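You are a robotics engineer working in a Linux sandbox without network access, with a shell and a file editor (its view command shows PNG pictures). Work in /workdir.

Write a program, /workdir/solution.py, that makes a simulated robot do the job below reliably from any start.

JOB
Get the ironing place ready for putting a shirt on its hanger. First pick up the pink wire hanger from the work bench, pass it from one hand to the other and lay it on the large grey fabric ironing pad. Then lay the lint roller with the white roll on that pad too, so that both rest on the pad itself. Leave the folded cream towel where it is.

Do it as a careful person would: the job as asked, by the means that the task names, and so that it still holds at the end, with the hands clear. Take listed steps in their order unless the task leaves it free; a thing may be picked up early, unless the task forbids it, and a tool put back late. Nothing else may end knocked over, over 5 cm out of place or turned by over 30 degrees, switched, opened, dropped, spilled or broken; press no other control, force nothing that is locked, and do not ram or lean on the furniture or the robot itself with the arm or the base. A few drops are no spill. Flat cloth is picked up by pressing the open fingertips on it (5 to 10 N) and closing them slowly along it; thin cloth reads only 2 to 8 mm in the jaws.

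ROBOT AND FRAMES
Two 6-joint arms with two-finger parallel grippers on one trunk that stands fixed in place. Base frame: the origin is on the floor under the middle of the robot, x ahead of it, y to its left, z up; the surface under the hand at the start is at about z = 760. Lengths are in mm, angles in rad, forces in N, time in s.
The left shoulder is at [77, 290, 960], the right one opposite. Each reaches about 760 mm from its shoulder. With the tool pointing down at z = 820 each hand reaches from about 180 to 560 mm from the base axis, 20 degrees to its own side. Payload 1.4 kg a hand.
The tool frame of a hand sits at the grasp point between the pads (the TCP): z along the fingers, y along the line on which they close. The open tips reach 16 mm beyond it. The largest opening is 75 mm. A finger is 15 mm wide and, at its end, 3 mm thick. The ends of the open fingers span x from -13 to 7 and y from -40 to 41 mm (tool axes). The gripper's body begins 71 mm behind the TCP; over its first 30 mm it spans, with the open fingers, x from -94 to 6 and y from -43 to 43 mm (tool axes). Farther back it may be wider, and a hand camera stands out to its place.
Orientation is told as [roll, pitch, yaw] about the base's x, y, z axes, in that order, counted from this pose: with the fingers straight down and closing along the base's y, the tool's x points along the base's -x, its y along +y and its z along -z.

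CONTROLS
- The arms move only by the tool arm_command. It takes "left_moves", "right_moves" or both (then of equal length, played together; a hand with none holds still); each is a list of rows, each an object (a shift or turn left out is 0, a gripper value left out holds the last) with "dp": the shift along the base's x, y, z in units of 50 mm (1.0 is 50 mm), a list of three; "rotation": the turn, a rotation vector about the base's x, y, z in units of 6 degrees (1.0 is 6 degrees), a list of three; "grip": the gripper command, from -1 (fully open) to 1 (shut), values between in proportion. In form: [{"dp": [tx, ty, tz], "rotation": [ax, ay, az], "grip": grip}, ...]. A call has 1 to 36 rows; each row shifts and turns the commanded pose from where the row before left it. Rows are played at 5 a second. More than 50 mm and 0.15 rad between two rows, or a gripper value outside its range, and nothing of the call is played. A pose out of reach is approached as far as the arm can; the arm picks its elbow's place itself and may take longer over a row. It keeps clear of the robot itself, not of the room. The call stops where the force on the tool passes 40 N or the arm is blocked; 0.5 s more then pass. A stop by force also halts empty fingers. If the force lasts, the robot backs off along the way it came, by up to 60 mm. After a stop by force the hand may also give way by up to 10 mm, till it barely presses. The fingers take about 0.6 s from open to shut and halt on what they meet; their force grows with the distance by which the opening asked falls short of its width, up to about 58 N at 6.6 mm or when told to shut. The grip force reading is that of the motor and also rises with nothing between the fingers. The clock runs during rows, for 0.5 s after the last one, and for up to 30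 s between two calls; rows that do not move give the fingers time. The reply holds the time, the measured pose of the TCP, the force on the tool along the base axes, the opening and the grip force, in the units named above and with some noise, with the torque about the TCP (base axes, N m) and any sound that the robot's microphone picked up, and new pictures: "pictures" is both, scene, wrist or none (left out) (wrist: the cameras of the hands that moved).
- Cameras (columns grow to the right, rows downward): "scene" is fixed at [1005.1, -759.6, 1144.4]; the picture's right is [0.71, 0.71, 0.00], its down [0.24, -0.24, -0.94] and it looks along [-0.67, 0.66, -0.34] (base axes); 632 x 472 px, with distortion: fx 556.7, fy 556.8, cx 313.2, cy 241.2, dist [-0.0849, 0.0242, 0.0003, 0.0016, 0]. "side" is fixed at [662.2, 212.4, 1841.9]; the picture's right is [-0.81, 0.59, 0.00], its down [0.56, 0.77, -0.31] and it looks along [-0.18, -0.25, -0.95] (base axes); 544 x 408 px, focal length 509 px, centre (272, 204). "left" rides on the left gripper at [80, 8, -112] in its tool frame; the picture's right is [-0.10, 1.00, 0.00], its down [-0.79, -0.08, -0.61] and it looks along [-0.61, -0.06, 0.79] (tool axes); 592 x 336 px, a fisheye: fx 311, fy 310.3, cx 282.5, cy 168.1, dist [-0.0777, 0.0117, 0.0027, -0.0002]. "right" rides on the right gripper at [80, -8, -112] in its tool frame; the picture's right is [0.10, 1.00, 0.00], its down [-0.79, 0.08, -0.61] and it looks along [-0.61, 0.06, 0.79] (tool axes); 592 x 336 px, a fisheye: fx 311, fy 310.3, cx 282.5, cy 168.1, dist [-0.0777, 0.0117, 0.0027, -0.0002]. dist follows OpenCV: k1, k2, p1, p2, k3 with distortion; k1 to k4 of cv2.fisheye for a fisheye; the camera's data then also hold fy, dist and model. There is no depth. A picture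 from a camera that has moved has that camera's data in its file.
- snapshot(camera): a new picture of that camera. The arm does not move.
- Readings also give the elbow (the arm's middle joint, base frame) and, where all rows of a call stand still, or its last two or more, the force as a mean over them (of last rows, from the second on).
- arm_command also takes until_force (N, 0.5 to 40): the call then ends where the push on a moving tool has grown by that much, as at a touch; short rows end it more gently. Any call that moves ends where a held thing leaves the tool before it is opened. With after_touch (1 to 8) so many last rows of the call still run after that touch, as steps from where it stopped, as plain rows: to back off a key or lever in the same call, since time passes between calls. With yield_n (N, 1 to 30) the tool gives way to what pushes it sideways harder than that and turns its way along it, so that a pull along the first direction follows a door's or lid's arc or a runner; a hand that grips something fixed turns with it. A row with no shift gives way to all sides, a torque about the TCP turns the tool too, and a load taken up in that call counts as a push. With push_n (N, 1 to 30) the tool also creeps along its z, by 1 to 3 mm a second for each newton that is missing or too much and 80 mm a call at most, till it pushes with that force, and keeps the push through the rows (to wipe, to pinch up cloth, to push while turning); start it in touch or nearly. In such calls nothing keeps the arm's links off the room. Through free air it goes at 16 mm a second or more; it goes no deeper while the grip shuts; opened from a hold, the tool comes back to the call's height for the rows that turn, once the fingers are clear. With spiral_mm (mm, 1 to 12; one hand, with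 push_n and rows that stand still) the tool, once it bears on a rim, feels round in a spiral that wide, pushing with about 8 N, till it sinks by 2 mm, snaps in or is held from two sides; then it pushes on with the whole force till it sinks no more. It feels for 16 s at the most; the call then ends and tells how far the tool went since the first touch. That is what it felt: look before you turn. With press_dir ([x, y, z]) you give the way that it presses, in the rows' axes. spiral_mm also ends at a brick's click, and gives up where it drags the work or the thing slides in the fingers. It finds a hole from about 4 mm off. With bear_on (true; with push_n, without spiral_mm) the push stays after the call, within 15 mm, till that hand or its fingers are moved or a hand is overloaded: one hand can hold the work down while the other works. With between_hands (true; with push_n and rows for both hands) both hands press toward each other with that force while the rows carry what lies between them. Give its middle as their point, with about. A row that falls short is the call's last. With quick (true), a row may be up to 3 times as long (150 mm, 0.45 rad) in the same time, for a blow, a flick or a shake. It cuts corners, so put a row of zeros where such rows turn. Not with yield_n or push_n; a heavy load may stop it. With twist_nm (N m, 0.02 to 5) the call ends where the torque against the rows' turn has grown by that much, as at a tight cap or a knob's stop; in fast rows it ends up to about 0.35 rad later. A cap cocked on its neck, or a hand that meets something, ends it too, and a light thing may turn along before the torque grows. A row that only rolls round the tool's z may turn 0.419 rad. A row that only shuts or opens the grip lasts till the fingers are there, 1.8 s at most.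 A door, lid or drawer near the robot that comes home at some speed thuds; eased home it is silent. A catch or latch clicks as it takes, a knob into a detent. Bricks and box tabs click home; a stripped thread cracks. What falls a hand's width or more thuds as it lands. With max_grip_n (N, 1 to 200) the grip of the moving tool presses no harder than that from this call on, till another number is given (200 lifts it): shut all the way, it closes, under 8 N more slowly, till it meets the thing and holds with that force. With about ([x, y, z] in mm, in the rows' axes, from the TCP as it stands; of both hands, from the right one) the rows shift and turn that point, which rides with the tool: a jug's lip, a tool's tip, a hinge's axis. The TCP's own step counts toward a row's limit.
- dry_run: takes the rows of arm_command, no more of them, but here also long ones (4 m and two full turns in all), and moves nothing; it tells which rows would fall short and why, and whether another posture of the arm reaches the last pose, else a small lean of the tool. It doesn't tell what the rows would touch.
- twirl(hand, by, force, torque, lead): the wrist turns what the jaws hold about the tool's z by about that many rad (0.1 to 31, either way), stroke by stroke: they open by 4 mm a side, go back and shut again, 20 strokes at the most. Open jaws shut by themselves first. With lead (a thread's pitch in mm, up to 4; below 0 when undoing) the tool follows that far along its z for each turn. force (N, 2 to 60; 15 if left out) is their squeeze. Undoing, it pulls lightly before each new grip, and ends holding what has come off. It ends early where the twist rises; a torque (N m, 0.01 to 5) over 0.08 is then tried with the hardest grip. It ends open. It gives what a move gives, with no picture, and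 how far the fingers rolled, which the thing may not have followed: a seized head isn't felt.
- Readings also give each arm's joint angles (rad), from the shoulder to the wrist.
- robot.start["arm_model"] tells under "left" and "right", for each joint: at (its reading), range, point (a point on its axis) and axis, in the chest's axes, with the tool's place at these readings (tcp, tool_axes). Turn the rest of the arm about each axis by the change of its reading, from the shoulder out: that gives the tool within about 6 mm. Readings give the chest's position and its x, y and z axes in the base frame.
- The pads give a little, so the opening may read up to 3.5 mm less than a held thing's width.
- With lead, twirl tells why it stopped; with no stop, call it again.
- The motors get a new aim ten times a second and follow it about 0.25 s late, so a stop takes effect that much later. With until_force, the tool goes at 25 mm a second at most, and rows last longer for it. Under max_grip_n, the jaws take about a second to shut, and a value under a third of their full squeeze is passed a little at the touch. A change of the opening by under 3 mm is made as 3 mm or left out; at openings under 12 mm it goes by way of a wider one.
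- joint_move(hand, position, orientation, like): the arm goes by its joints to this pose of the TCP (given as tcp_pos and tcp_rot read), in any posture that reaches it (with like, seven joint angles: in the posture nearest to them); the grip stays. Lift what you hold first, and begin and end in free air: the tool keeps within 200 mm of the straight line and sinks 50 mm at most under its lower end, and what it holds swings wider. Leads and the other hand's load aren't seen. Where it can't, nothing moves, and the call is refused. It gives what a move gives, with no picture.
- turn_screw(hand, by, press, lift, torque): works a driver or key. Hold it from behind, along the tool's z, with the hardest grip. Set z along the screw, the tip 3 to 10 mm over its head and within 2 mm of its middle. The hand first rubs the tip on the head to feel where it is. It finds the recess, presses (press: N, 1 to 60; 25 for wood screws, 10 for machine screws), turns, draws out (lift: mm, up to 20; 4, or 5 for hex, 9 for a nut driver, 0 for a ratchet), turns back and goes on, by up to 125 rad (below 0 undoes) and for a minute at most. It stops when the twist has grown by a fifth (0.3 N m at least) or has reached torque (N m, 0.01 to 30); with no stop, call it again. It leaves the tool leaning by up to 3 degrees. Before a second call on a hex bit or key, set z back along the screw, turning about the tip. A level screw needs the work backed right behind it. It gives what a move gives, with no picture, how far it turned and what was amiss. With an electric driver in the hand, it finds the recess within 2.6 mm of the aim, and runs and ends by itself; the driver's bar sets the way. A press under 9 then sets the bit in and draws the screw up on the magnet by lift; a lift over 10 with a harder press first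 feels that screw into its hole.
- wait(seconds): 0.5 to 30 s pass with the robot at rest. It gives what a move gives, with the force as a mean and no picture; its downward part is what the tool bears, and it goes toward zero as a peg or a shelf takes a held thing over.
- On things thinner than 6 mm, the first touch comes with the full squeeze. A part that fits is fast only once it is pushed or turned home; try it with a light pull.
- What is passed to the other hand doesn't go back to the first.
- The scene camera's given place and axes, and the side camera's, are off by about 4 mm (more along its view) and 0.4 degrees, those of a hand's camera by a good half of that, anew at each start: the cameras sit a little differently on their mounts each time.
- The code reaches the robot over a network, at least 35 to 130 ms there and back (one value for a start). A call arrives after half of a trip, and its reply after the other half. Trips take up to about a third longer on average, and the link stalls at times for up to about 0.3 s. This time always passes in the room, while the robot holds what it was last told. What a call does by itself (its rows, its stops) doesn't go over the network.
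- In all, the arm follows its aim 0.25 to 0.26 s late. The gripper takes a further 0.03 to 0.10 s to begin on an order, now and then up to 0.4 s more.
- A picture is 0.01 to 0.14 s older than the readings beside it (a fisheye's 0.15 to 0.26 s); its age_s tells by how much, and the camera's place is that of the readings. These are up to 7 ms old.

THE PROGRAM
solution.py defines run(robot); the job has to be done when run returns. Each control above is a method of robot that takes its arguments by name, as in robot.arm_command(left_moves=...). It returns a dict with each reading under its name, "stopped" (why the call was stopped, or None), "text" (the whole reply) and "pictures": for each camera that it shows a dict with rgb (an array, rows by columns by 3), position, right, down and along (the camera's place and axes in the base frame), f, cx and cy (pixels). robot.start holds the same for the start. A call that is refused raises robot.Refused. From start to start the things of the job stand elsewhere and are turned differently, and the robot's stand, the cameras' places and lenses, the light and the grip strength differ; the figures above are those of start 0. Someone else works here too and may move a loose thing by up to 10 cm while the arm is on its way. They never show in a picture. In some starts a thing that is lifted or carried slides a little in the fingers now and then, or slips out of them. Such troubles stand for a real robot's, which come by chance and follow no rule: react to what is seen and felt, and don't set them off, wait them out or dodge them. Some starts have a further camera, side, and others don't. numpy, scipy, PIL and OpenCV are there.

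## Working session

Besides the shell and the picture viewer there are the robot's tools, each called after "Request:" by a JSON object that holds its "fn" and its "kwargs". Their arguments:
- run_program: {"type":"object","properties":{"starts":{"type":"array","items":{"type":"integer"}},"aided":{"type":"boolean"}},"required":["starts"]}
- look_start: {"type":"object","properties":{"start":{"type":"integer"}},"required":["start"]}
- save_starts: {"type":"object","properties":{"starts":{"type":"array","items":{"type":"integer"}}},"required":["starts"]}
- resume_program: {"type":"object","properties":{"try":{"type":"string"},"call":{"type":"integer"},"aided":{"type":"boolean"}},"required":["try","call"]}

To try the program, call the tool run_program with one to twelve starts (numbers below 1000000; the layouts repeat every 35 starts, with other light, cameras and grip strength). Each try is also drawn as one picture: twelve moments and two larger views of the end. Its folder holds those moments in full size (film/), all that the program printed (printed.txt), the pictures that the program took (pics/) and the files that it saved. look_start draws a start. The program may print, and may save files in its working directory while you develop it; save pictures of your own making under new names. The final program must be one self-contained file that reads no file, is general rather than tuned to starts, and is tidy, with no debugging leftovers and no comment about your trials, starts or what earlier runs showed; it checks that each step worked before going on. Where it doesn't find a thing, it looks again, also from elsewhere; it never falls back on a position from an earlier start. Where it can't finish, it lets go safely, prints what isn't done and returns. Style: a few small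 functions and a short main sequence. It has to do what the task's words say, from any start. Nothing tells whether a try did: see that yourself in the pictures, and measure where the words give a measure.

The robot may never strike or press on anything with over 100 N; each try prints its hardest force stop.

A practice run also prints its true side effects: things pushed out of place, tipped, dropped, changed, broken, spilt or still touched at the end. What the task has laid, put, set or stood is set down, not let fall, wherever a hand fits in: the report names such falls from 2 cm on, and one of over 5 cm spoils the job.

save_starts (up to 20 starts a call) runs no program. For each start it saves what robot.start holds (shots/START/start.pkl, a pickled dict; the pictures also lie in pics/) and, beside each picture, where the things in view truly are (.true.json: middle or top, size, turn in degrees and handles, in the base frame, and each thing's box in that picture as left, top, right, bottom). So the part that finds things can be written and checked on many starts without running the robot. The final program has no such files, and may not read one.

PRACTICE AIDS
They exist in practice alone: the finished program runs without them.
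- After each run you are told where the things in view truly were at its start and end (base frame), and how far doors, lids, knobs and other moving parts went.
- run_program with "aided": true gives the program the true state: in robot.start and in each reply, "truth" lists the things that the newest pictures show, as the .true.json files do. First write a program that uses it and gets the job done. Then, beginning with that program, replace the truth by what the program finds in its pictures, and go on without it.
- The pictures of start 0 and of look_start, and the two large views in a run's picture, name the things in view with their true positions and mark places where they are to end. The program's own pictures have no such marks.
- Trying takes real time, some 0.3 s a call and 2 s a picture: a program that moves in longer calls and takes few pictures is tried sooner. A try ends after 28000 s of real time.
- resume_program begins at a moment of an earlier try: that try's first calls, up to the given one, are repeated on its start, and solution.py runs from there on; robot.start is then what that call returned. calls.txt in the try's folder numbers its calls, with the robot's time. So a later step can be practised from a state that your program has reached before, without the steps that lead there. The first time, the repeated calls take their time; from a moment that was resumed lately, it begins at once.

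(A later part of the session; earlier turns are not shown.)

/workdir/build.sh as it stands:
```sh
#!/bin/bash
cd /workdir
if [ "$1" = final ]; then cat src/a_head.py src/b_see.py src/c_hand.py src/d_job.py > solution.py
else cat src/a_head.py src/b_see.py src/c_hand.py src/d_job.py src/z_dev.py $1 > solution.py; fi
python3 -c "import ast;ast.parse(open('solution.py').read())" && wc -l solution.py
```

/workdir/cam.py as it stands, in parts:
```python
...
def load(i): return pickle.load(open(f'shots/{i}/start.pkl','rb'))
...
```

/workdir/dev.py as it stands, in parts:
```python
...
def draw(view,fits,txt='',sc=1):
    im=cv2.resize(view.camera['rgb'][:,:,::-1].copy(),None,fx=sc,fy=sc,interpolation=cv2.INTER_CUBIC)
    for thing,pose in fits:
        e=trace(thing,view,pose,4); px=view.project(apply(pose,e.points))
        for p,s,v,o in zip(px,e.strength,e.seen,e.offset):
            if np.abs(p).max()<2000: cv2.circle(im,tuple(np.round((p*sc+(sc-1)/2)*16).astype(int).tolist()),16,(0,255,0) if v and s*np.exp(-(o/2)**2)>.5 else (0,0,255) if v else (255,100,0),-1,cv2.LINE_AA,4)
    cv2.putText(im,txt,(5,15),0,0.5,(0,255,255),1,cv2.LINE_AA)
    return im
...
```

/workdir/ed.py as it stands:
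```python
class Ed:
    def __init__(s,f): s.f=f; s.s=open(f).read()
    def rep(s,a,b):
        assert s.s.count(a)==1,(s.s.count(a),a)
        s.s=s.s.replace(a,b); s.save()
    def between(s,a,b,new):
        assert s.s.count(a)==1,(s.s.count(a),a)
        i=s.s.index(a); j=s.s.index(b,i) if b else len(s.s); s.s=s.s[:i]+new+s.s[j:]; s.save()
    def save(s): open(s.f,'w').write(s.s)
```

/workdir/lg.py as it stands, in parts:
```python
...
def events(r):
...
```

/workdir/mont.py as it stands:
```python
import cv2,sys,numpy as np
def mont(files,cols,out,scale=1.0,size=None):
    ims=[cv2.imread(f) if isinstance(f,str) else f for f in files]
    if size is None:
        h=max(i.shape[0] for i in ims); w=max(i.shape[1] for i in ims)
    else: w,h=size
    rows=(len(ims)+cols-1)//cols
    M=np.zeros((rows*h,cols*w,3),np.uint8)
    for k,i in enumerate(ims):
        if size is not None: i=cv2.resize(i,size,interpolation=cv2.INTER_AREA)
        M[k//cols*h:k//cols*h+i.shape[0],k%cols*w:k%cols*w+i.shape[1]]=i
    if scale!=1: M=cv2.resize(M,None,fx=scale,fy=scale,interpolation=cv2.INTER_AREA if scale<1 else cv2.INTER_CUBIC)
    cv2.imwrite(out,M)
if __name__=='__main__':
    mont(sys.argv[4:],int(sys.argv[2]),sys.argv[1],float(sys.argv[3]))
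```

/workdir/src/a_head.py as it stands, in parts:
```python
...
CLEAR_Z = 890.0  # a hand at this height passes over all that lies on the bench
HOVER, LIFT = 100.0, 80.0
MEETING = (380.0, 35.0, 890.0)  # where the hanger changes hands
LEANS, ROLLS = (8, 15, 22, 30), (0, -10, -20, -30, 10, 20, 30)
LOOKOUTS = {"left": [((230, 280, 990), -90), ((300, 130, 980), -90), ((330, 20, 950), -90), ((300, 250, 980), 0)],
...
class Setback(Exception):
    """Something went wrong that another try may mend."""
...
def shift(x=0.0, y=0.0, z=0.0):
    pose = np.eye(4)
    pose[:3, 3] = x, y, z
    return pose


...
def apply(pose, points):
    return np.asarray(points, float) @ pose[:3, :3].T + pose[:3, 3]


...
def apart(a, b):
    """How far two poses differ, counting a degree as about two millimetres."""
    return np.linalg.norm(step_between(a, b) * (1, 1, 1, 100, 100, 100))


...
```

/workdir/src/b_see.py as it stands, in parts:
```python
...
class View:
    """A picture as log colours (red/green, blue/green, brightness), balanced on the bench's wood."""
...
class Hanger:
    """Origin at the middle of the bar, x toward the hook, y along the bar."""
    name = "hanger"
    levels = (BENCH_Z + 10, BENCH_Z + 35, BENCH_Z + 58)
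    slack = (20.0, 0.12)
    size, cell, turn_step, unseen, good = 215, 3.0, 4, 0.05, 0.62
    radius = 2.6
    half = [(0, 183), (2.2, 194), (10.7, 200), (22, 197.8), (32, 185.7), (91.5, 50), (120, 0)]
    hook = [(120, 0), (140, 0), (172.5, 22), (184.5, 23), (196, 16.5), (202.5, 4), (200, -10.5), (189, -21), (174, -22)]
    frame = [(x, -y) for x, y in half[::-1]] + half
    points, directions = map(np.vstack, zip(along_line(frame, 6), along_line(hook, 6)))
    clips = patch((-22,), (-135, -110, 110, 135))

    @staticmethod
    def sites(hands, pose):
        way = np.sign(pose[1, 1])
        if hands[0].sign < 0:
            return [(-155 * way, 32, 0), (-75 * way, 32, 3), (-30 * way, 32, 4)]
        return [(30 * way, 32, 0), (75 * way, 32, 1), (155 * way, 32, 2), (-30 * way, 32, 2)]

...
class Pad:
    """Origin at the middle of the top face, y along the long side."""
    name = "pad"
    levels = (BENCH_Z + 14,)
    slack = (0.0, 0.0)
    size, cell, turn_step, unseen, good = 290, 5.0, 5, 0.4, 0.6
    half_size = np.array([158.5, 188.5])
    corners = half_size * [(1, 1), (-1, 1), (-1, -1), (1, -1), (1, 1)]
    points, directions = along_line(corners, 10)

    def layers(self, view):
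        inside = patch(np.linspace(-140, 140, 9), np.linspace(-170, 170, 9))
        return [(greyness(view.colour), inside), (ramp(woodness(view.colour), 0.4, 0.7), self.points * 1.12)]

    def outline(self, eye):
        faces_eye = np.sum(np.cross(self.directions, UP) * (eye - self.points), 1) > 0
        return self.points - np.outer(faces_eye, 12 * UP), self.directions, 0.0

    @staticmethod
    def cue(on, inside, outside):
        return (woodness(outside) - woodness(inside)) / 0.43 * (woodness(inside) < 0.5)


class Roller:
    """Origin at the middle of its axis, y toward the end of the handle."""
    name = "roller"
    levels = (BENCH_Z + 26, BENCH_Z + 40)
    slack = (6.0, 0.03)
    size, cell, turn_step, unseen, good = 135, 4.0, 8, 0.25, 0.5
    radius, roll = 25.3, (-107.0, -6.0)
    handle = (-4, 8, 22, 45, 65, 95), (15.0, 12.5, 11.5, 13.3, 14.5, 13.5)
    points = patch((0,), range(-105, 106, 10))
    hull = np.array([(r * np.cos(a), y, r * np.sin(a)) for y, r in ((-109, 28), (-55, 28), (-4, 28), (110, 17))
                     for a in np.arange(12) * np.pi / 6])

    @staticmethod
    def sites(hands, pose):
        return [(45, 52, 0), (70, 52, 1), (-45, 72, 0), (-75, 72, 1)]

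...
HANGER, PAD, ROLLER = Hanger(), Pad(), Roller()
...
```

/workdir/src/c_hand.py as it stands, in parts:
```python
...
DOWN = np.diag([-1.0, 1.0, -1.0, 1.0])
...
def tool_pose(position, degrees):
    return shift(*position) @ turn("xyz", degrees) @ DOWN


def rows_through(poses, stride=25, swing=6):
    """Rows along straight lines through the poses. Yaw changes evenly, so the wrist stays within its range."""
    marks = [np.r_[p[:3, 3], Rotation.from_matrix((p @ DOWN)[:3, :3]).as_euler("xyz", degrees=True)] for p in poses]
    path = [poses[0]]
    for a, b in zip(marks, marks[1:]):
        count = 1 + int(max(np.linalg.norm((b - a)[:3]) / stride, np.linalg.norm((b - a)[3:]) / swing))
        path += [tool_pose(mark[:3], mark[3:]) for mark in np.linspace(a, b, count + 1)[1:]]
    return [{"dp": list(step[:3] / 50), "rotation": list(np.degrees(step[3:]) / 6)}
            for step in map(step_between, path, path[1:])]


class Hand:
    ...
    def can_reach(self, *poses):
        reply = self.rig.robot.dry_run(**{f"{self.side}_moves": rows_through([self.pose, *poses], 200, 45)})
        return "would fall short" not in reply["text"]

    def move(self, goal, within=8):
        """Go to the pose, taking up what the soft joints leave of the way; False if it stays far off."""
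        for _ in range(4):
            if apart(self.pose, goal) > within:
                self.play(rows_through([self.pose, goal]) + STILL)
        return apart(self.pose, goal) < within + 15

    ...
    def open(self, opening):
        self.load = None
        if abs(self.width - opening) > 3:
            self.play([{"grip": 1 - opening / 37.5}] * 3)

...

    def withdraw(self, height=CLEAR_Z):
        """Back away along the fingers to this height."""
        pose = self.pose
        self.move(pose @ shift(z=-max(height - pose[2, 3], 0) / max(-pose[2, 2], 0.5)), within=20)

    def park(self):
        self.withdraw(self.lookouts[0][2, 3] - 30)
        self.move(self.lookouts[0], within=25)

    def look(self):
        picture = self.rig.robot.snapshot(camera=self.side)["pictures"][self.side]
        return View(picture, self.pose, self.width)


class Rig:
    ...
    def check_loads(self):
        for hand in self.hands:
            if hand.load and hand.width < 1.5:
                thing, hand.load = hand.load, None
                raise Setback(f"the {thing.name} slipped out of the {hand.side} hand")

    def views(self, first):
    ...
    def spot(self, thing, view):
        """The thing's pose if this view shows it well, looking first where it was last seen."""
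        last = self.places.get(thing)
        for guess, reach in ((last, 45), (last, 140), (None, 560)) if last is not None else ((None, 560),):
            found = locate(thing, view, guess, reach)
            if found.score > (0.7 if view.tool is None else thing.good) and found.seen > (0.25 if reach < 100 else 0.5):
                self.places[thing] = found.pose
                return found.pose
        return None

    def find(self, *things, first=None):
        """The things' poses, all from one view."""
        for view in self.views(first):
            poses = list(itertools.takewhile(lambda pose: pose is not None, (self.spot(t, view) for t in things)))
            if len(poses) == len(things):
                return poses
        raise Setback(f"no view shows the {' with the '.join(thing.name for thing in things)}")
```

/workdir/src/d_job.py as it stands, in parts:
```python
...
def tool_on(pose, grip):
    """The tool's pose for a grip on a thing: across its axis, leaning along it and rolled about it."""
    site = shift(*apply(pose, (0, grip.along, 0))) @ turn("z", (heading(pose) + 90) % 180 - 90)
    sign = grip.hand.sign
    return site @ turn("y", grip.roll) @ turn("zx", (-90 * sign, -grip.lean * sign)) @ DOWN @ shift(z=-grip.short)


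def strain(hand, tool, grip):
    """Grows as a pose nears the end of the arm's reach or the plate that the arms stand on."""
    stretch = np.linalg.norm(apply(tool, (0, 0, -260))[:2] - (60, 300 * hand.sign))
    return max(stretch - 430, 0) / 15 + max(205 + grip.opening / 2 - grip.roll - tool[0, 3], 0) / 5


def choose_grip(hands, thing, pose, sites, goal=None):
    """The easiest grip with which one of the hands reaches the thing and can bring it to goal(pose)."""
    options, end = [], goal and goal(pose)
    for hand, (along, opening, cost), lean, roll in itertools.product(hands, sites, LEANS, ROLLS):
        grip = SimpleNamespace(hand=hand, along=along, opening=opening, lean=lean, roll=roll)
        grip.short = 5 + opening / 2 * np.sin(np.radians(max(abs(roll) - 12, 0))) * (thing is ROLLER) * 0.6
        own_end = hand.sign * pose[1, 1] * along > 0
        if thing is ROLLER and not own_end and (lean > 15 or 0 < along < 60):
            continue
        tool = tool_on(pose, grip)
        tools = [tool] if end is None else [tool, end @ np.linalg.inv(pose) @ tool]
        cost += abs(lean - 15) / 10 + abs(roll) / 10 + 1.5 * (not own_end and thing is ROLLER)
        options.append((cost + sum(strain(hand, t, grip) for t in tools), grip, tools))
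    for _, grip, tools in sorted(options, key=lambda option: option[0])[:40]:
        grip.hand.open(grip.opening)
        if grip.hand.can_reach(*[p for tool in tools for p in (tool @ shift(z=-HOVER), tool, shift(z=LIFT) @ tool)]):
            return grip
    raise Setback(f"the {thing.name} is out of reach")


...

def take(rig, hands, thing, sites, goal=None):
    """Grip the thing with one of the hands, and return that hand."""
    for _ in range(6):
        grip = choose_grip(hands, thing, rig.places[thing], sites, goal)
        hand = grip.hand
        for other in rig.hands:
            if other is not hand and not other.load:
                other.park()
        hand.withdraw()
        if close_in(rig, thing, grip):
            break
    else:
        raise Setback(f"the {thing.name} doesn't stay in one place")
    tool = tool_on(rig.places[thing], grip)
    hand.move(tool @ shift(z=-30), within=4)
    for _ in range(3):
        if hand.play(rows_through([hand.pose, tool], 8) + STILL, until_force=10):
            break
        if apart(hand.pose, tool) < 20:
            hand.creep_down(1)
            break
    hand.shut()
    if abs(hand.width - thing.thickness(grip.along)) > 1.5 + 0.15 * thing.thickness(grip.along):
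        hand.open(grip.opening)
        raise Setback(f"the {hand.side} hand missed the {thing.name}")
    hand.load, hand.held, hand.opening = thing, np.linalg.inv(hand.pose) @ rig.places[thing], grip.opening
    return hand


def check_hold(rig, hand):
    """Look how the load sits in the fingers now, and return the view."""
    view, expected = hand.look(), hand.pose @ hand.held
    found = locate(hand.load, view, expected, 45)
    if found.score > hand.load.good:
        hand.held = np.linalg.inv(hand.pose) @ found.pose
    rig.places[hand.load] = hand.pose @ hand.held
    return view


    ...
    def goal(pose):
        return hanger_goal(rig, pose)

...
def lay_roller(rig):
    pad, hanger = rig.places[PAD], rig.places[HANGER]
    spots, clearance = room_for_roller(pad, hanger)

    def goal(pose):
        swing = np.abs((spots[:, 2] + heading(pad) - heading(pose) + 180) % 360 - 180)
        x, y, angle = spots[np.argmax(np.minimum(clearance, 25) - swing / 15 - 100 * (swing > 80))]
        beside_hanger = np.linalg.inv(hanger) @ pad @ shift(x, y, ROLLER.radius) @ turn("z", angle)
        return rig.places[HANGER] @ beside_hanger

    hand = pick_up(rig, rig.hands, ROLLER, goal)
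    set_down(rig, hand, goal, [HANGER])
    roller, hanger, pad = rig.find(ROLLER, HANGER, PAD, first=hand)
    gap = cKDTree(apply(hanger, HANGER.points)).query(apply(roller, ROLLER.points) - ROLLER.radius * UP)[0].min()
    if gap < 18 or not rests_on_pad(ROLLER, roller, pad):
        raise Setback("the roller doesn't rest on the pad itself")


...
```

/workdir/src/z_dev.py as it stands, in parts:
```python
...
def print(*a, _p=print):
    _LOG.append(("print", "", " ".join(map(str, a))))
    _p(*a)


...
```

```bash
cd /workdir && python3 - <<'E'
import pickle,glob
o=pickle.load(open(sorted(glob.glob('runs/*_start53/map.pkl'))[-1],'rb'))
for k in sorted({k[:3] for k in o}):
    print(k,' | '.join(f'l{l}: '+' '.join(f'{o[k+(l,r)]:.0f}' for r in (0,10,20,30,40)) for l in sorted({q[3] for q in o if q[:3]==k})))
E
```

```text
('left', 38, -240) l10: -1 -1 -1 -1 -1 | l20: -1 -1 -1 -1 -1 | l30: 212 203 -1 -1 -1
('left', 38, -140) l10: 211 199 -1 -1 -1 | l20: 211 200 188 187 -1 | l30: 211 201 189 187 187
('left', 62, -240) l10: -1 -1 -1 -1 -1 | l20: -1 -1 -1 -1 -1 | l30: 224 213 -1 -1 -1
('left', 62, -140) l10: 221 210 -1 -1 -1 | l20: 221 211 199 199 -1 | l30: 221 211 200 199 197
('right', 38, -260) l-10: 207 199 189 185 185 | l0: 207 196 184 184 185 | l10: 207 196 185 184 185 | l20: 207 197 185 184 185 | l30: 208 197 188 185 185
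('right', 38, -190) l-10: 208 199 190 185 -1 | l0: 208 196 185 184 185 | l10: 208 196 185 184 185 | l20: 208 198 186 185 185 | l30: 208 198 187 185 185
('right', 38, -100) l-10: 208 199 190 184 -1 | l0: 208 196 185 184 -1 | l10: 208 196 185 184 185 | l20: 208 198 186 185 185 | l30: 208 198 187 185 185
('right', 62, -260) l-10: 221 212 201 198 196 | l0: 221 209 197 198 195 | l10: 221 209 197 198 196 | l20: 221 210 197 197 196 | l30: 220 210 200 198 196
('right', 62, -190) l-10: 222 211 201 198 -1 | l0: 222 209 198 198 195 | l10: 220 209 198 198 196 | l20: 220 210 198 198 196 | l30: 220 210 200 198 196
('right', 62, -100) l-10: 222 211 201 198 -1 | l0: 222 209 198 198 -1 | l10: 220 209 198 198 196 | l20: 220 210 198 198 196 | l30: 220 210 200 198 196
```

```bash
cd /workdir && python3 - <<'E'
from ed import Ed
e=Ed('src/a_head.py')
e.rep("LEANS, ROLLS = (8, 15, 22, 30), (0, -10, -20, -30, 10, 20, 30)","LEANS, ROLLS = (8, 15, 22, 30), (-30, -20, -10, 0, 10, 20)\nSURE, VERY_SURE = 0.62, 0.72  # share of a thing's outline that a picture must confirm")
e=Ed('src/b_see.py')
e.rep("unseen, good = 215, 3.0, 4, 0.05, 0.62","unseen = 215, 3.0, 4, 0.05")
e.rep("unseen, good = 290, 5.0, 5, 0.4, 0.6","unseen = 290, 5.0, 5, 0.4")
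e.rep("unseen, good = 135, 4.0, 8, 0.25, 0.5","unseen = 135, 4.0, 8, 0.25")
e.rep("[(-155 * way, 32, 0), (-75 * way, 32, 3), (-30 * way, 32, 4)]","[(-155 * way, 32, 1, 0), (-75 * way, 32, 5, 3), (-30 * way, 32, 5, 4)]")
e.rep("[(30 * way, 32, 0), (75 * way, 32, 1), (155 * way, 32, 2), (-30 * way, 32, 2)]","[(30 * way, 32, 5, 0), (75 * way, 32, 5, 1), (155 * way, 32, 5, 2), (-30 * way, 32, 5, 2)]")
e.rep("[(45, 52, 0), (70, 52, 1), (-45, 72, 0), (-75, 72, 1)]","[(45, 52, 5, 0), (70, 52, 5, 1), (-45, 72, 7, 0), (-75, 72, 7, 1),\n                (45, 38, 6, 1.5), (70, 40, 6, 2.5), (-45, 63, 8, 2)]")
e=Ed('src/c_hand.py')
e.rep('''def rows_through''','''def tool_angles(tool):
    return Rotation.from_matrix((tool @ DOWN)[:3, :3]).as_euler("xyz", degrees=True)


def backed(tool, distance, height=0):
    """The tool backed away along its fingers by this distance, and further till it is this high."""
    return tool @ shift(z=-max(distance, (height - tool[2, 3]) / max(-tool[2, 2], 0.5)))


def rows_through''')
e.rep('''[np.r_[p[:3, 3], Rotation.from_matrix((p @ DOWN)[:3, :3]).as_euler("xyz", degrees=True)] for p in poses]''','''[np.r_[pose[:3, 3], tool_angles(pose)] for pose in poses]''')
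e.between('    def withdraw(self','    def park','''    def withdraw(self, height=CLEAR_Z):
        self.move(backed(self.pose, 0, height), within=20)

''')
e.rep('''                thing, hand.load = hand.load, None
''','''                thing, hand.load = hand.load, None
                del self.places[thing]
''')
e.rep('''            if found.score > (0.7 if view.tool is None else thing.good) and found.seen > (0.25 if reach < 100 else 0.5):
''','''            expected = reach < 100 and view.tool is not None
            if found.score > (SURE if expected else VERY_SURE) and found.seen > (0.18 if expected else 0.5):
''')
e=Ed('src/d_job.py')
e.between('def strain','def take','''def strain(tool, grip):
    """Grows as a pose nears the end of the arm's reach, of its wrist's turn, or the plate that the arms stand on."""
    x, y = apply(tool, (0, 0, -260))[:2] - (60, 300 * grip.hand.sign)
    twist = abs(tool_angles(tool)[2] - np.degrees(np.arctan2(y, x)))
    nearest_x = 200 + grip.opening / 2 - grip.roll
    return max(np.hypot(x, y) - 430, 0) / 15 + max(twist - 108, 0) / 3 + max(nearest_x - tool[0, 3], 0) / 4


def choose_grip(hands, thing, pose, sites, goal):
    """The easiest grip with which one of the hands reaches the thing and can bring it to goal(pose)."""
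    options, carry = [], goal(pose) @ np.linalg.inv(pose)
    for hand, (along, opening, short, cost), lean, roll in itertools.product(hands, sites, LEANS, ROLLS):
        grip = SimpleNamespace(hand=hand, along=along, opening=opening, short=short, lean=lean, roll=roll)
        if thing is ROLLER and hand.sign * pose[1, 1] * along < 0:
            if lean > 15 or 0 < along < 60:
                continue
            cost += 1.5
        tools = tool_on(pose, grip), carry @ tool_on(pose, grip)
        cost += abs(lean - 15) / 10 + abs(roll) / 10 + sum(strain(tool, grip) for tool in tools)
        options.append((cost, grip, tools))
    for _, grip, tools in sorted(options, key=lambda option: option[0])[:50]:
        grip.hand.open(grip.opening)
        if grip.hand.can_reach(*[p for tool in tools for p in (backed(tool, HOVER), tool, shift(z=LIFT) @ tool)]):
            return grip
    raise Setback(f"the {thing.name} is out of reach")


def close_in(rig, thing, grip):
    """Steer toward the thing by the hand's own camera; False if it is not quite where it was thought to be."""
    hand = grip.hand
    for distance, height, allowed in ((HOVER, CLEAR_Z - 15, 40), (40, 0, 12)):
        aim = tool_on(rig.places[thing], grip)
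        hand.move(backed(aim, distance, height), within=distance / 8)
        pose = rig.spot(thing, hand.look())
        if pose is None:
            raise Setback(f"the {hand.side} hand doesn't see the {thing.name}")
        if apart(aim, tool_on(pose, grip)) > allowed or not hand.can_reach(tool_on(pose, grip)):
            hand.move(backed(aim, HOVER), within=20)
            return False
    return True


''')
e.rep("sites, goal=None):","sites, goal):")
e.rep("found.score > hand.load.good","found.score > SURE")
e.rep('''    pad, hanger = rig.places[PAD], rig.places[HANGER]
    spots''','''    hanger, pad = rig.find(HANGER, PAD, first=rig.left)
    spots''')
E
./build.sh
```

```text
850 solution.py
```

Request:
{"fn": "run_program", "kwargs": {"starts": [37,38,40,53,41,42,50,57], "aided": true}}

```text
start 37: the program ran to its end; ended at 116 s after 82 calls; force stops 0; side effects: none; picture: runs/013_start37/film.png
truly, at the start (base frame, mm): wire hanger middle [534.0, -150.0, 818.0], turned 90.0 degrees; ironing pad middle [420.0, 280.0, 767.0], turned 90.0 degrees; lint roller middle [269.0, -117.0, 786.0], turned -97.0 degrees; iron cord middle [537.0, 521.0, 916.0]; folded hand towel middle [445.0, -141.0, 787.0], turned 90.0 degrees; middle bench drawer middle [362.0, -220.0, 632.0], slid to 0.0 (shut 0.0, open 330.0); right bench drawer middle [362.0, -673.0, 632.0], slid to 0.0 (shut 0.0, open 330.0)
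truly, at the end (base frame, mm): wire hanger middle [464.0, 326.0, 776.0], turned 123.0 degrees; ironing pad middle [420.0, 280.0, 767.0], turned 90.0 degrees; lint roller middle [342.0, 216.0, 800.0], turned -61.0 degrees; bench light switch rocker middle [230.0, 545.0, 1243.0], turned to 7.0 degrees (shut -7.0, open 7.0); left bench drawer middle [362.0, 233.0, 632.0], slid to 0.0 (shut 0.0, open 330.0); iron cord middle [537.0, 521.0, 916.0]; right bench drawer middle [362.0, -673.0, 632.0], slid to 0.0 (shut 0.0, open 330.0); folded hand towel middle [445.0, -141.0, 787.0], turned 90.0 degrees
truly, parts that move: middle bench drawer slides from 0 (shut) to 330 (open) mm: 0 at the start, 0 to 0 on the way, 0 at the end; right bench drawer slides from 0 (shut) to 330 (open) mm: 0 at the start, 0 to 0 on the way, 0 at the end; bench light switch rocker turns from -7 (shut) to 7 (open) degrees: 7 at the start, 7 to 7 on the way, 7 at the end; left bench drawer slides from 0 (shut) to 330 (open) mm: 0 at the start, 0 to 0 on the way, 0 at the end

start 38: the program ran to its end; ended at 301 s after 429 calls; force stops 0; side effects: lint roller was dropped, not set down; lint roller was let fall 6 cm into its place; picture: runs/013_start38/film.png
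truly, at the start (base frame, mm): wire hanger middle [484.0, -100.0, 818.0], turned 90.0 degrees; ironing pad middle [370.0, 330.0, 767.0], turned 90.0 degrees; lint roller middle [207.0, -111.0, 786.0], turned -81.0 degrees; iron cord middle [487.0, 571.0, 916.0]; folded hand towel middle [395.0, -91.0, 787.0], turned 90.0 degrees; right bench drawer middle [313.0, -623.0, 632.0], slid to 0.0 (shut 0.0, open 330.0); bench light switch rocker middle [180.0, 595.0, 1243.0], turned to 7.0 degrees (shut -7.0, open 7.0)
truly, at the end (base frame, mm): wire hanger middle [411.0, 372.0, 776.0], turned 123.0 degrees; ironing pad middle [370.0, 330.0, 767.0], turned 90.0 degrees; lint roller middle [187.0, 142.0, 786.0], turned -90.0 degrees; iron cord middle [487.0, 571.0, 916.0]; right bench drawer middle [313.0, -623.0, 632.0], slid to 0.0 (shut 0.0, open 330.0); bench light switch rocker middle [180.0, 595.0, 1243.0], turned to 7.0 degrees (shut -7.0, open 7.0)
truly, parts that move: right bench drawer slides from 0 (shut) to 330 (open) mm: 0 at the start, 0 to 0 on the way, 0 at the end; bench light switch rocker turns from -7 (shut) to 7 (open) degrees: 7 at the start, 7 to 7 on the way, 7 at the end
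Setback: the roller slipped out of the left hand.
Setback: the roller is out of reach.
Setback: the roller is out of reach.
Setback: the roller is out of reach.
Setback: the roller is out of reach.
Not done: lay_roller

start 40: the program ran to its end; ended at 104 s after 76 calls; force stops 0; side effects: none; picture: runs/013_start40/film.png
truly, at the start (base frame, mm): wire hanger middle [484.0, -200.0, 818.0], turned 90.0 degrees; ironing pad middle [370.0, 230.0, 767.0], turned 90.0 degrees; lint roller middle [221.0, -182.0, 786.0], turned 80.0 degrees; folded hand towel middle [395.0, -191.0, 787.0], turned 90.0 degrees; iron cord middle [487.0, 471.0, 916.0]
truly, at the end (base frame, mm): wire hanger middle [414.0, 271.0, 776.0], turned 123.0 degrees; ironing pad middle [370.0, 230.0, 767.0], turned 90.0 degrees; lint roller middle [303.0, 156.0, 800.0], turned 117.0 degrees; iron cord middle [487.0, 471.0, 916.0]; bench light switch rocker middle [180.0, 495.0, 1243.0], turned to 7.0 degrees (shut -7.0, open 7.0); folded hand towel middle [395.0, -191.0, 787.0], turned 90.0 degrees; iron plug middle [430.0, 498.0, 1300.0], turned 0.0 degrees
truly, parts that move: bench light switch rocker turns from -7 (shut) to 7 (open) degrees: 7 at the start, 7 to 7 on the way, 7 at the end

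start 53: the program ran to its end; ended at 110 s after 82 calls; force stops 0; side effects: none; picture: runs/013_start53/film.png
truly, at the start (base frame, mm): wire hanger middle [484.0, -250.0, 818.0], turned 90.0 degrees; ironing pad middle [370.0, 180.0, 767.0], turned 90.0 degrees; lint roller middle [207.0, -185.0, 786.0], turned 91.0 degrees; folded hand towel middle [395.0, -241.0, 787.0], turned 90.0 degrees; iron cord middle [487.0, 421.0, 916.0]; bench light switch rocker middle [180.0, 445.0, 1243.0], turned to 7.0 degrees (shut -7.0, open 7.0)
truly, at the end (base frame, mm): wire hanger middle [413.0, 223.0, 776.0], turned 123.0 degrees; ironing pad middle [370.0, 180.0, 767.0], turned 90.0 degrees; lint roller middle [301.0, 110.0, 800.0], turned 117.0 degrees; iron cord middle [487.0, 421.0, 916.0]; bench light switch rocker middle [180.0, 445.0, 1243.0], turned to 7.0 degrees (shut -7.0, open 7.0); folded hand towel middle [395.0, -241.0, 787.0], turned 90.0 degrees; iron plug middle [430.0, 448.0, 1300.0], turned 0.0 degrees
truly, parts that move: bench light switch rocker turns from -7 (shut) to 7 (open) degrees: 7 at the start, 7 to 7 on the way, 7 at the end

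start 41: the program ran to its end; ended at 103 s after 74 calls; force stops 1, the hardest at 40 N; side effects: none; picture: runs/013_start41/film.png
truly, at the start (base frame, mm): wire hanger middle [634.0, -200.0, 818.0], turned 90.0 degrees; ironing pad middle [520.0, 230.0, 767.0], turned 90.0 degrees; lint roller middle [392.0, -125.0, 786.0], turned -94.0 degrees; bench light switch rocker middle [330.0, 495.0, 1243.0], turned to 7.0 degrees (shut -7.0, open 7.0); folded hand towel middle [545.0, -191.0, 787.0], turned 90.0 degrees; left bench drawer middle [462.0, 184.0, 632.0], slid to 0.0 (shut 0.0, open 330.0); middle bench drawer middle [463.0, -270.0, 632.0], slid to 0.0 (shut 0.0, open 330.0)
truly, at the end (base frame, mm): wire hanger middle [567.0, 274.0, 776.0], turned 123.0 degrees; ironing pad middle [520.0, 230.0, 767.0], turned 90.0 degrees; lint roller middle [437.0, 160.0, 800.0], turned -58.0 degrees; bench light switch rocker middle [330.0, 495.0, 1243.0], turned to 7.0 degrees (shut -7.0, open 7.0); door handle middle [-57.0, 532.0, 1000.0], turned to -0.0 degrees (shut 0.0, open 40.0); left bench drawer middle [462.0, 184.0, 632.0], slid to 0.0 (shut 0.0, open 330.0)
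truly, parts that move: bench light switch rocker turns from -7 (shut) to 7 (open) degrees: 7 at the start, 7 to 7 on the way, 7 at the end; left bench drawer slides from 0 (shut) to 330 (open) mm: 0 at the start, 0 to 0 on the way, 0 at the end; middle bench drawer slides from 0 (shut) to 330 (open) mm: 0 at the start, 0 to 0 on the way, 0 at the end; door handle turns from 0 (shut) to 40 (open) degrees: -0 at the start, -0 to -0 on the way, -0 at the end; right bench drawer slides from 0 (shut) to 330 (open) mm: 0 at the start, 0 to 0 on the way, 0 at the end

start 42: the program ran to its end; ended at 114 s after 88 calls; force stops 0; side effects: none; picture: runs/013_start42/film.png
truly, at the start (base frame, mm): wire hanger middle [534.0, -250.0, 818.0], turned 90.0 degrees; ironing pad middle [420.0, 180.0, 767.0], turned 90.0 degrees; lint roller middle [272.0, -168.0, 786.0], turned -87.0 degrees; left bench drawer middle [362.0, 133.0, 632.0], slid to 0.0 (shut 0.0, open 330.0); folded hand towel middle [445.0, -241.0, 787.0], turned 90.0 degrees; iron cord middle [537.0, 421.0, 916.0]; middle bench drawer middle [362.0, -320.0, 632.0], slid to 0.0 (shut 0.0, open 330.0)
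truly, at the end (base frame, mm): wire hanger middle [464.0, 227.0, 776.0], turned 124.0 degrees; ironing pad middle [420.0, 180.0, 767.0], turned 90.0 degrees; lint roller middle [347.0, 124.0, 800.0], turned -63.0 degrees; bench light switch rocker middle [230.0, 445.0, 1243.0], turned to 7.0 degrees (shut -7.0, open 7.0); iron cord middle [537.0, 421.0, 916.0]; folded hand towel middle [445.0, -241.0, 787.0], turned 90.0 degrees; left bench drawer middle [362.0, 133.0, 632.0], slid to 0.0 (shut 0.0, open 330.0); middle bench drawer middle [362.0, -320.0, 632.0], slid to 0.0 (shut 0.0, open 330.0); iron plug middle [480.0, 448.0, 1300.0], turned 0.0 degrees; door handle middle [-157.0, 482.0, 1000.0], turned to -0.0 degrees (shut 0.0, open 40.0)
truly, parts that move: left bench drawer slides from 0 (shut) to 330 (open) mm: 0 at the start, 0 to 0 on the way, 0 at the end; middle bench drawer slides from 0 (shut) to 330 (open) mm: 0 at the start, 0 to 0 on the way, 0 at the end; door handle turns from 0 (shut) to 40 (open) degrees: -0 at the start, -0 to -0 on the way, -0 at the end; bench light switch rocker turns from -7 (shut) to 7 (open) degrees: 7 at the start, 7 to 7 on the way, 7 at the end
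Setback: the roller slipped out of the left hand.

start 50: the program ran to its end; ended at 97 s after 70 calls; force stops 0; side effects: none; picture: runs/013_start50/film.png
truly, at the start (base frame, mm): wire hanger middle [634.0, -200.0, 818.0], turned 90.0 degrees; ironing pad middle [520.0, 230.0, 767.0], turned 90.0 degrees; lint roller middle [368.0, -180.0, 786.0], turned -106.0 degrees; left bench drawer middle [462.0, 183.0, 632.0], slid to 0.0 (shut 0.0, open 330.0); folded hand towel middle [545.0, -191.0, 787.0], turned 90.0 degrees
truly, at the end (base frame, mm): wire hanger middle [566.0, 269.0, 776.0], turned 124.0 degrees; ironing pad middle [520.0, 230.0, 767.0], turned 90.0 degrees; lint roller middle [451.0, 158.0, 800.0], turned -65.0 degrees; bench light switch rocker middle [330.0, 495.0, 1243.0], turned to 7.0 degrees (shut -7.0, open 7.0); door handle middle [-57.0, 532.0, 1000.0], turned to -0.0 degrees (shut 0.0, open 40.0); left bench drawer middle [462.0, 183.0, 632.0], slid to 0.0 (shut 0.0, open 330.0)
truly, parts that move: left bench drawer slides from 0 (shut) to 330 (open) mm: 0 at the start, 0 to 0 on the way, 0 at the end; door handle turns from 0 (shut) to 40 (open) degrees: -0 at the start, -0 to -0 on the way, -0 at the end; middle bench drawer slides from 0 (shut) to 330 (open) mm: 0 at the start, 0 to 0 on the way, 0 at the end; bench light switch rocker turns from -7 (shut) to 7 (open) degrees: 7 at the start, 7 to 7 on the way, 7 at the end

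start 57: the program ran to its end; ended at 98 s after 69 calls; force stops 0; side effects: none; picture: runs/013_start57/film.png
truly, at the start (base frame, mm): wire hanger middle [484.0, -250.0, 818.0], turned 90.0 degrees; ironing pad middle [370.0, 180.0, 767.0], turned 90.0 degrees; lint roller middle [235.0, -209.0, 786.0], turned 80.0 degrees; folded hand towel middle [395.0, -241.0, 787.0], turned 90.0 degrees; iron cord middle [487.0, 421.0, 916.0]
truly, at the end (base frame, mm): wire hanger middle [412.0, 221.0, 776.0], turned 123.0 degrees; ironing pad middle [370.0, 180.0, 767.0], turned 90.0 degrees; lint roller middle [292.0, 119.0, 800.0], turned 117.0 degrees; bench light switch rocker middle [180.0, 445.0, 1243.0], turned to 7.0 degrees (shut -7.0, open 7.0); iron cord middle [487.0, 421.0, 916.0]; folded hand towel middle [395.0, -241.0, 787.0], turned 90.0 degrees; iron plug middle [430.0, 448.0, 1300.0], turned 0.0 degrees
truly, parts that move: bench light switch rocker turns from -7 (shut) to 7 (open) degrees: 7 at the start, 7 to 7 on the way, 7 at the end
```

```bash
cd /workdir && python3 lg.py s 38 44 70 | cut -c1-210; echo; python3 lg.py s 42 48 66 | cut -c1-180; echo; python3 lg.py b 41 | grep -B3 -A3 "passed its" | cut -c1-200
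```

```text
44   GRIP hand=left along=45 opening=52 short=5 lean=15 roll=20
45 62s pick_up/take/close_in/move l n19 [237 -27 884|-20 -15 -76] F[-3 4 0] w51.7 
46   close_in left roller r45 0.85/1.00 [207 -112 790 h11] d[-5 -8 3 0 0 3] [207 -111 786 y-81 t0]
48 64s pick_up/take/close_in/move l n5 [211 -55 835|-21 -14 -74] F[0 1 2] w51.7 
49   close_in left roller r45 0.78/1.00 [205 -115 789 h11] d[-2 -3 -1 0 0 0] [207 -111 786 y-81 t0]
50   dry left hand would fall short: row 1 (row 1: the arm would meet the robot's body; short by 6.0 mm and 0.0 rad; no clear posture reach
51 66s pick_up/take/close_in/move l n5 [222 -32 875|-21 -13 -73] F[0 0 -2] w51.7 
52 68s pick_up/take/choose_grip/choose_grip/open l n3 [222 -32 875|-21 -13 -73] F[0 0 -2] w37.6 
53   GRIP hand=left along=45 opening=38 short=6 lean=15 roll=20
54   close_in left roller r45 0.88/0.76 [209 -110 791 h12] d[4 6 2 0 0 0] [207 -111 786 y-81 t0]
56 69s pick_up/take/close_in/move l n4 [214 -54 844|-20 -16 -73] F[0 1 2] w37.6 
57 70s pick_up/take/close_in/move l n3 [212 -51 831|-21 -14 -73] F[-2 1 1] w37.6 
58   close_in left roller r45 0.85/0.76 [206 -113 789 h12] d[-3 -3 -2 -1 0 0] [207 -111 786 y-81 t0]
60 72s pick_up/take/move l n3 [208 -58 823|-21 -14 -73] F[0 0 1] w37.6 
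61 74s pick_up/take l n6 [198 -67 796|-21 -14 -73] F[0 0 2] w37.6 
62 76s pick_up/take/shut l n4 [198 -66 795|-21 -14 -73] F[1 0 2] w27.2 
63 77s pick_up/move l n6 [195 -58 859|-21 -12 -73] F[0 -1 -3] w24.3 
64   pick_up left roller r45 0.48/0.41 [216 -106 845 h25] d[14 -2 -6 1 0 13] [202 -100 832 y-83 t24]
65 81s set_down/move l n18 [252 205 886|-21 -14 -59] F[0 -1 0] w0.0 stopped in row 12 (left hand): the held thing left the tool; the comma
65   >> Setback: the roller slipped out of the left hand.
66   find left hanger r45 0.98/0.32 [328 325 771 h36] d[-6 -2 -3 1 -1 0] [411 372 776 y123 t90]
66   find left pad r45 0.99/0.36 [358 340 773 h3] d[-9 2 3 0 1 -1] [370 330 767 y90 t0]
67   find side roller r560 0.83/1.00 [193 147 786 h1]  [187 142 786 y-90 t144]
68 84s pick_up/take/choose_grip/choose_grip/open l n3 [252 205 886|-21 -14 -59] F[-1 0 0] w38.0 
69   GRIP hand=left along=45 opening=38 short=6 lean=15 roll=20
70 86s pick_up/take/close_in/move l n7 [230 218 883|-20 -15 -83] F[3 0 1] w38.0 

48   close_in left roller r45 0.84/1.00 [273 -168 797 h2] d[4 -3 11 0 0 -1] [272 -168 786 y-87 t0]
50 67s pick_up/take/close_in/move l n5 [271 -112 841|0 -15 -88] F[-2 5 1] w51.7 
51   close_in left roller r45 0.86/1.00 [272 -170 797 h2] d[-1 -1 -1 0 0 0] [272 -168 786 y-87 t0]
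53 69s pick_up/take/move l n3 [271 -119 832|0 -15 -88] F[-1 2 0] w51.7 
54 70s pick_up/take/move l n3 [270 -116 830|0 -15 -88] F[0 -1 1] w51.7 
55 72s pick_up/take l n6 [270 -121 801|0 -15 -88] F[0 2 1] w51.7 
56 73s pick_up/take/shut l n4 [270 -120 799|0 -14 -88] F[1 1 2] w29.7 
57 75s pick_up/move l n6 [268 -119 868|-1 -14 -88] F[-1 2 -3] w0.0 stopped in row 5 (left hand): the held thing left the tool; the comman
57   >> Setback: the roller slipped out of the left hand.
58 76s move l n3 [266 -111 880|-1 -12 -88] F[1 0 -2] w0.0 
59   find left hanger r45 0.00/0.00 [390 180 777 h33] d[0 0 0 0 0 0] [464 227 776 y124 t90]
59   find left hanger r140 0.00/0.00 [390 180 777 h33] d[0 0 0 0 0 0] [464 227 776 y124 t90]
59   find left hanger r560 0.54/1.00 [728 -546 765 h71]  [464 227 776 y124 t90]
60   find side hanger r45 0.99/1.00 [385 178 771 h34] d[-6 -2 -6 -1 1 0] [464 227 776 y124 t90]
60   find side pad r45 0.98/1.00 [417 181 772 h-0] d[-6 -4 -2 0 0 0] [420 180 767 y90 t0]
61   find side roller r560 0.45/1.00 [229 -200 786 h-132]  [268 -162 786 y-89 t0]
62   find scene roller r560 0.74/1.00 [263 -153 784 h-0]  [268 -162 786 y-89 t0]
63 82s pick_up/take/choose_grip/choose_grip/open l n3 [267 -112 883|-1 -12 -88] F[0 -1 -2] w51.9 
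64   GRIP hand=left along=45 opening=52 short=5 lean=15 roll=0
65 84s pick_up/take/close_in/move l n4 [264 -83 890|1 -15 -91] F[3 -5 0] w51.9 
66   close_in left roller r45 0.83/0.95 [271 -160 798 h1] d[8 -7 14 -1 0 1] [268 -162 786 y-89 t0]

61   pick_up left roller r45 0.32/0.49 [387 -113 859 h5] d[9 13 -1 0 0 13] [387 -113 824 y-89 t22]
63   set_down left roller r45 0.35/0.53 [417 216 891 h46] d[-16 49 3 -2 0 24] [437 175 845 y-56 t28]
63   set_down left hanger r45 0.99/0.55 [495 215 787 h29] d[2 -7 4 0 0 0] [567 274 776 y123 t90]
69 95s set_down/creep_down l n5 [414 217 821|15 -14 -71] F[2 -1 1] w6.5 stopped in row 5 (left hand): the force on the tool passed its limit a
72   find left roller r45 0.85/1.00 [434 153 812 h28] d[-8 -17 2 0 0 5] [437 160 800 y-58 t18]
72   find left hanger r45 0.99/0.53 [493 212 789 h29] d[-2 -3 2 0 0 0] [567 274 776 y123 t90]
72   find left pad r45 0.88/0.45 [524 212 786 h-4] d[1 -15 4 0 0 1] [520 230 767 y90 t0]
```

```bash
cd /workdir && python3 - <<'E'
from lg import *
ims=[]
for r in (37,38,41,42,50,53,57,40,36):
    first=True
    for e in events(r):
        if e.kind=='grip' and 'lay_roller' in e.where: g=e.d
        if e.kind=='arm_command' and e.where.endswith('shut') and 'lay_roller' in e.where: w=e.d[g['hand']+'_width'],e.d[g['hand']+'_finger_force']; tool=tool_pose(e.d[g['hand']+'_tcp_pos'],np.degrees(e.d[g['hand']+'_tcp_rot'])); rel=np.linalg.inv(tool)@last; depth=rel[:3,3]-rel[:3,1]*(rel[0,3]/rel[0,1])
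        if e.kind=='fit' and e.d['thing']=='roller' and 'close_in' in e.where: last=e.d['pose']
        if e.kind=='fit' and e.d['thing']=='roller' and 'check_hold' in e.where:
            print(r,e.n,g['hand'],g['along'],g['lean'],g['roll'],w,'axis in tool',depth,'w',e.view[3],f"score {e.d['score']:.2f}",'tilt',e.T['lint roller']['tilt'])
            if first: ims.append(draw(View(*e.view[1:]),[(ROLLER,e.d['guess'])],f"{r} #{e.n} {e.d['score']:.2f}")); first=False
mont(ims,3,'v/a.png')
E
```

```text
37 66 left 45 30 0 (28.9, 57.7) axis in tool [ 0.  -0.   4.6] w 28.9 score 0.53 tilt 9
37 69 left 45 30 0 (28.9, 57.7) axis in tool [ 0.  -0.   4.6] w 28.5 score 0.34 tilt 15
38 64 left 45 15 20 (27.2, 52.9) axis in tool [0.  0.  6.8] w 24.3 score 0.48 tilt 24
41 61 left 45 15 -10 (29.2, 60.2) axis in tool [ 0.   4.1 13.8] w 28.8 score 0.32 tilt 22
41 63 left 45 15 -10 (29.2, 60.2) axis in tool [ 0.   4.1 13.8] w 28.8 score 0.35 tilt 28
42 77 left 45 15 0 (29.5, 60.1) axis in tool [0.  2.1 2.5] w 29.5 score 0.87 tilt 3
42 79 left 45 15 0 (29.5, 60.1) axis in tool [0.  2.1 2.5] w 29.5 score 0.80 tilt 1
50 59 left 45 15 -20 (27.4, 59.4) axis in tool [0.  3.6 3.5] w 27.4 score 0.67 tilt 1
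50 61 left 45 15 -20 (27.4, 59.4) axis in tool [0.  3.6 3.5] w 27.4 score 0.64 tilt 3
53 71 left -45 15 20 (50.6, 56.0) axis in tool [ 0.  -3.4 12.6] w 50.6 score 0.77 tilt 2
53 74 left -45 15 20 (50.6, 56.0) axis in tool [ 0.  -3.4 12.6] w 50.6 score 0.83 tilt 2
57 59 right 45 15 0 (28.6, 59.8) axis in tool [ 0.  -1.8  3.7] w 28.6 score 0.79 tilt 1
57 61 right 45 15 0 (28.6, 59.8) axis in tool [ 0.  -1.8  3.7] w 28.6 score 0.85 tilt 1
40 64 left -75 15 10 (51.3, 58.2) axis in tool [ 0.  -0.3  9.7] w 51.3 score 0.77 tilt 2
40 67 left -75 15 10 (51.3, 58.2) axis in tool [ 0.  -0.3  9.7] w 51.3 score 0.81 tilt 1
36 57 left -45 15 0 (50.8, 58.3) axis in tool [ 0.  -0.5  5.8] w 50.8 score 0.78 tilt 2
36 59 left -45 15 0 (50.8, 58.3) axis in tool [ 0.  -0.5  5.8] w 50.8 score 0.51 tilt 1
```

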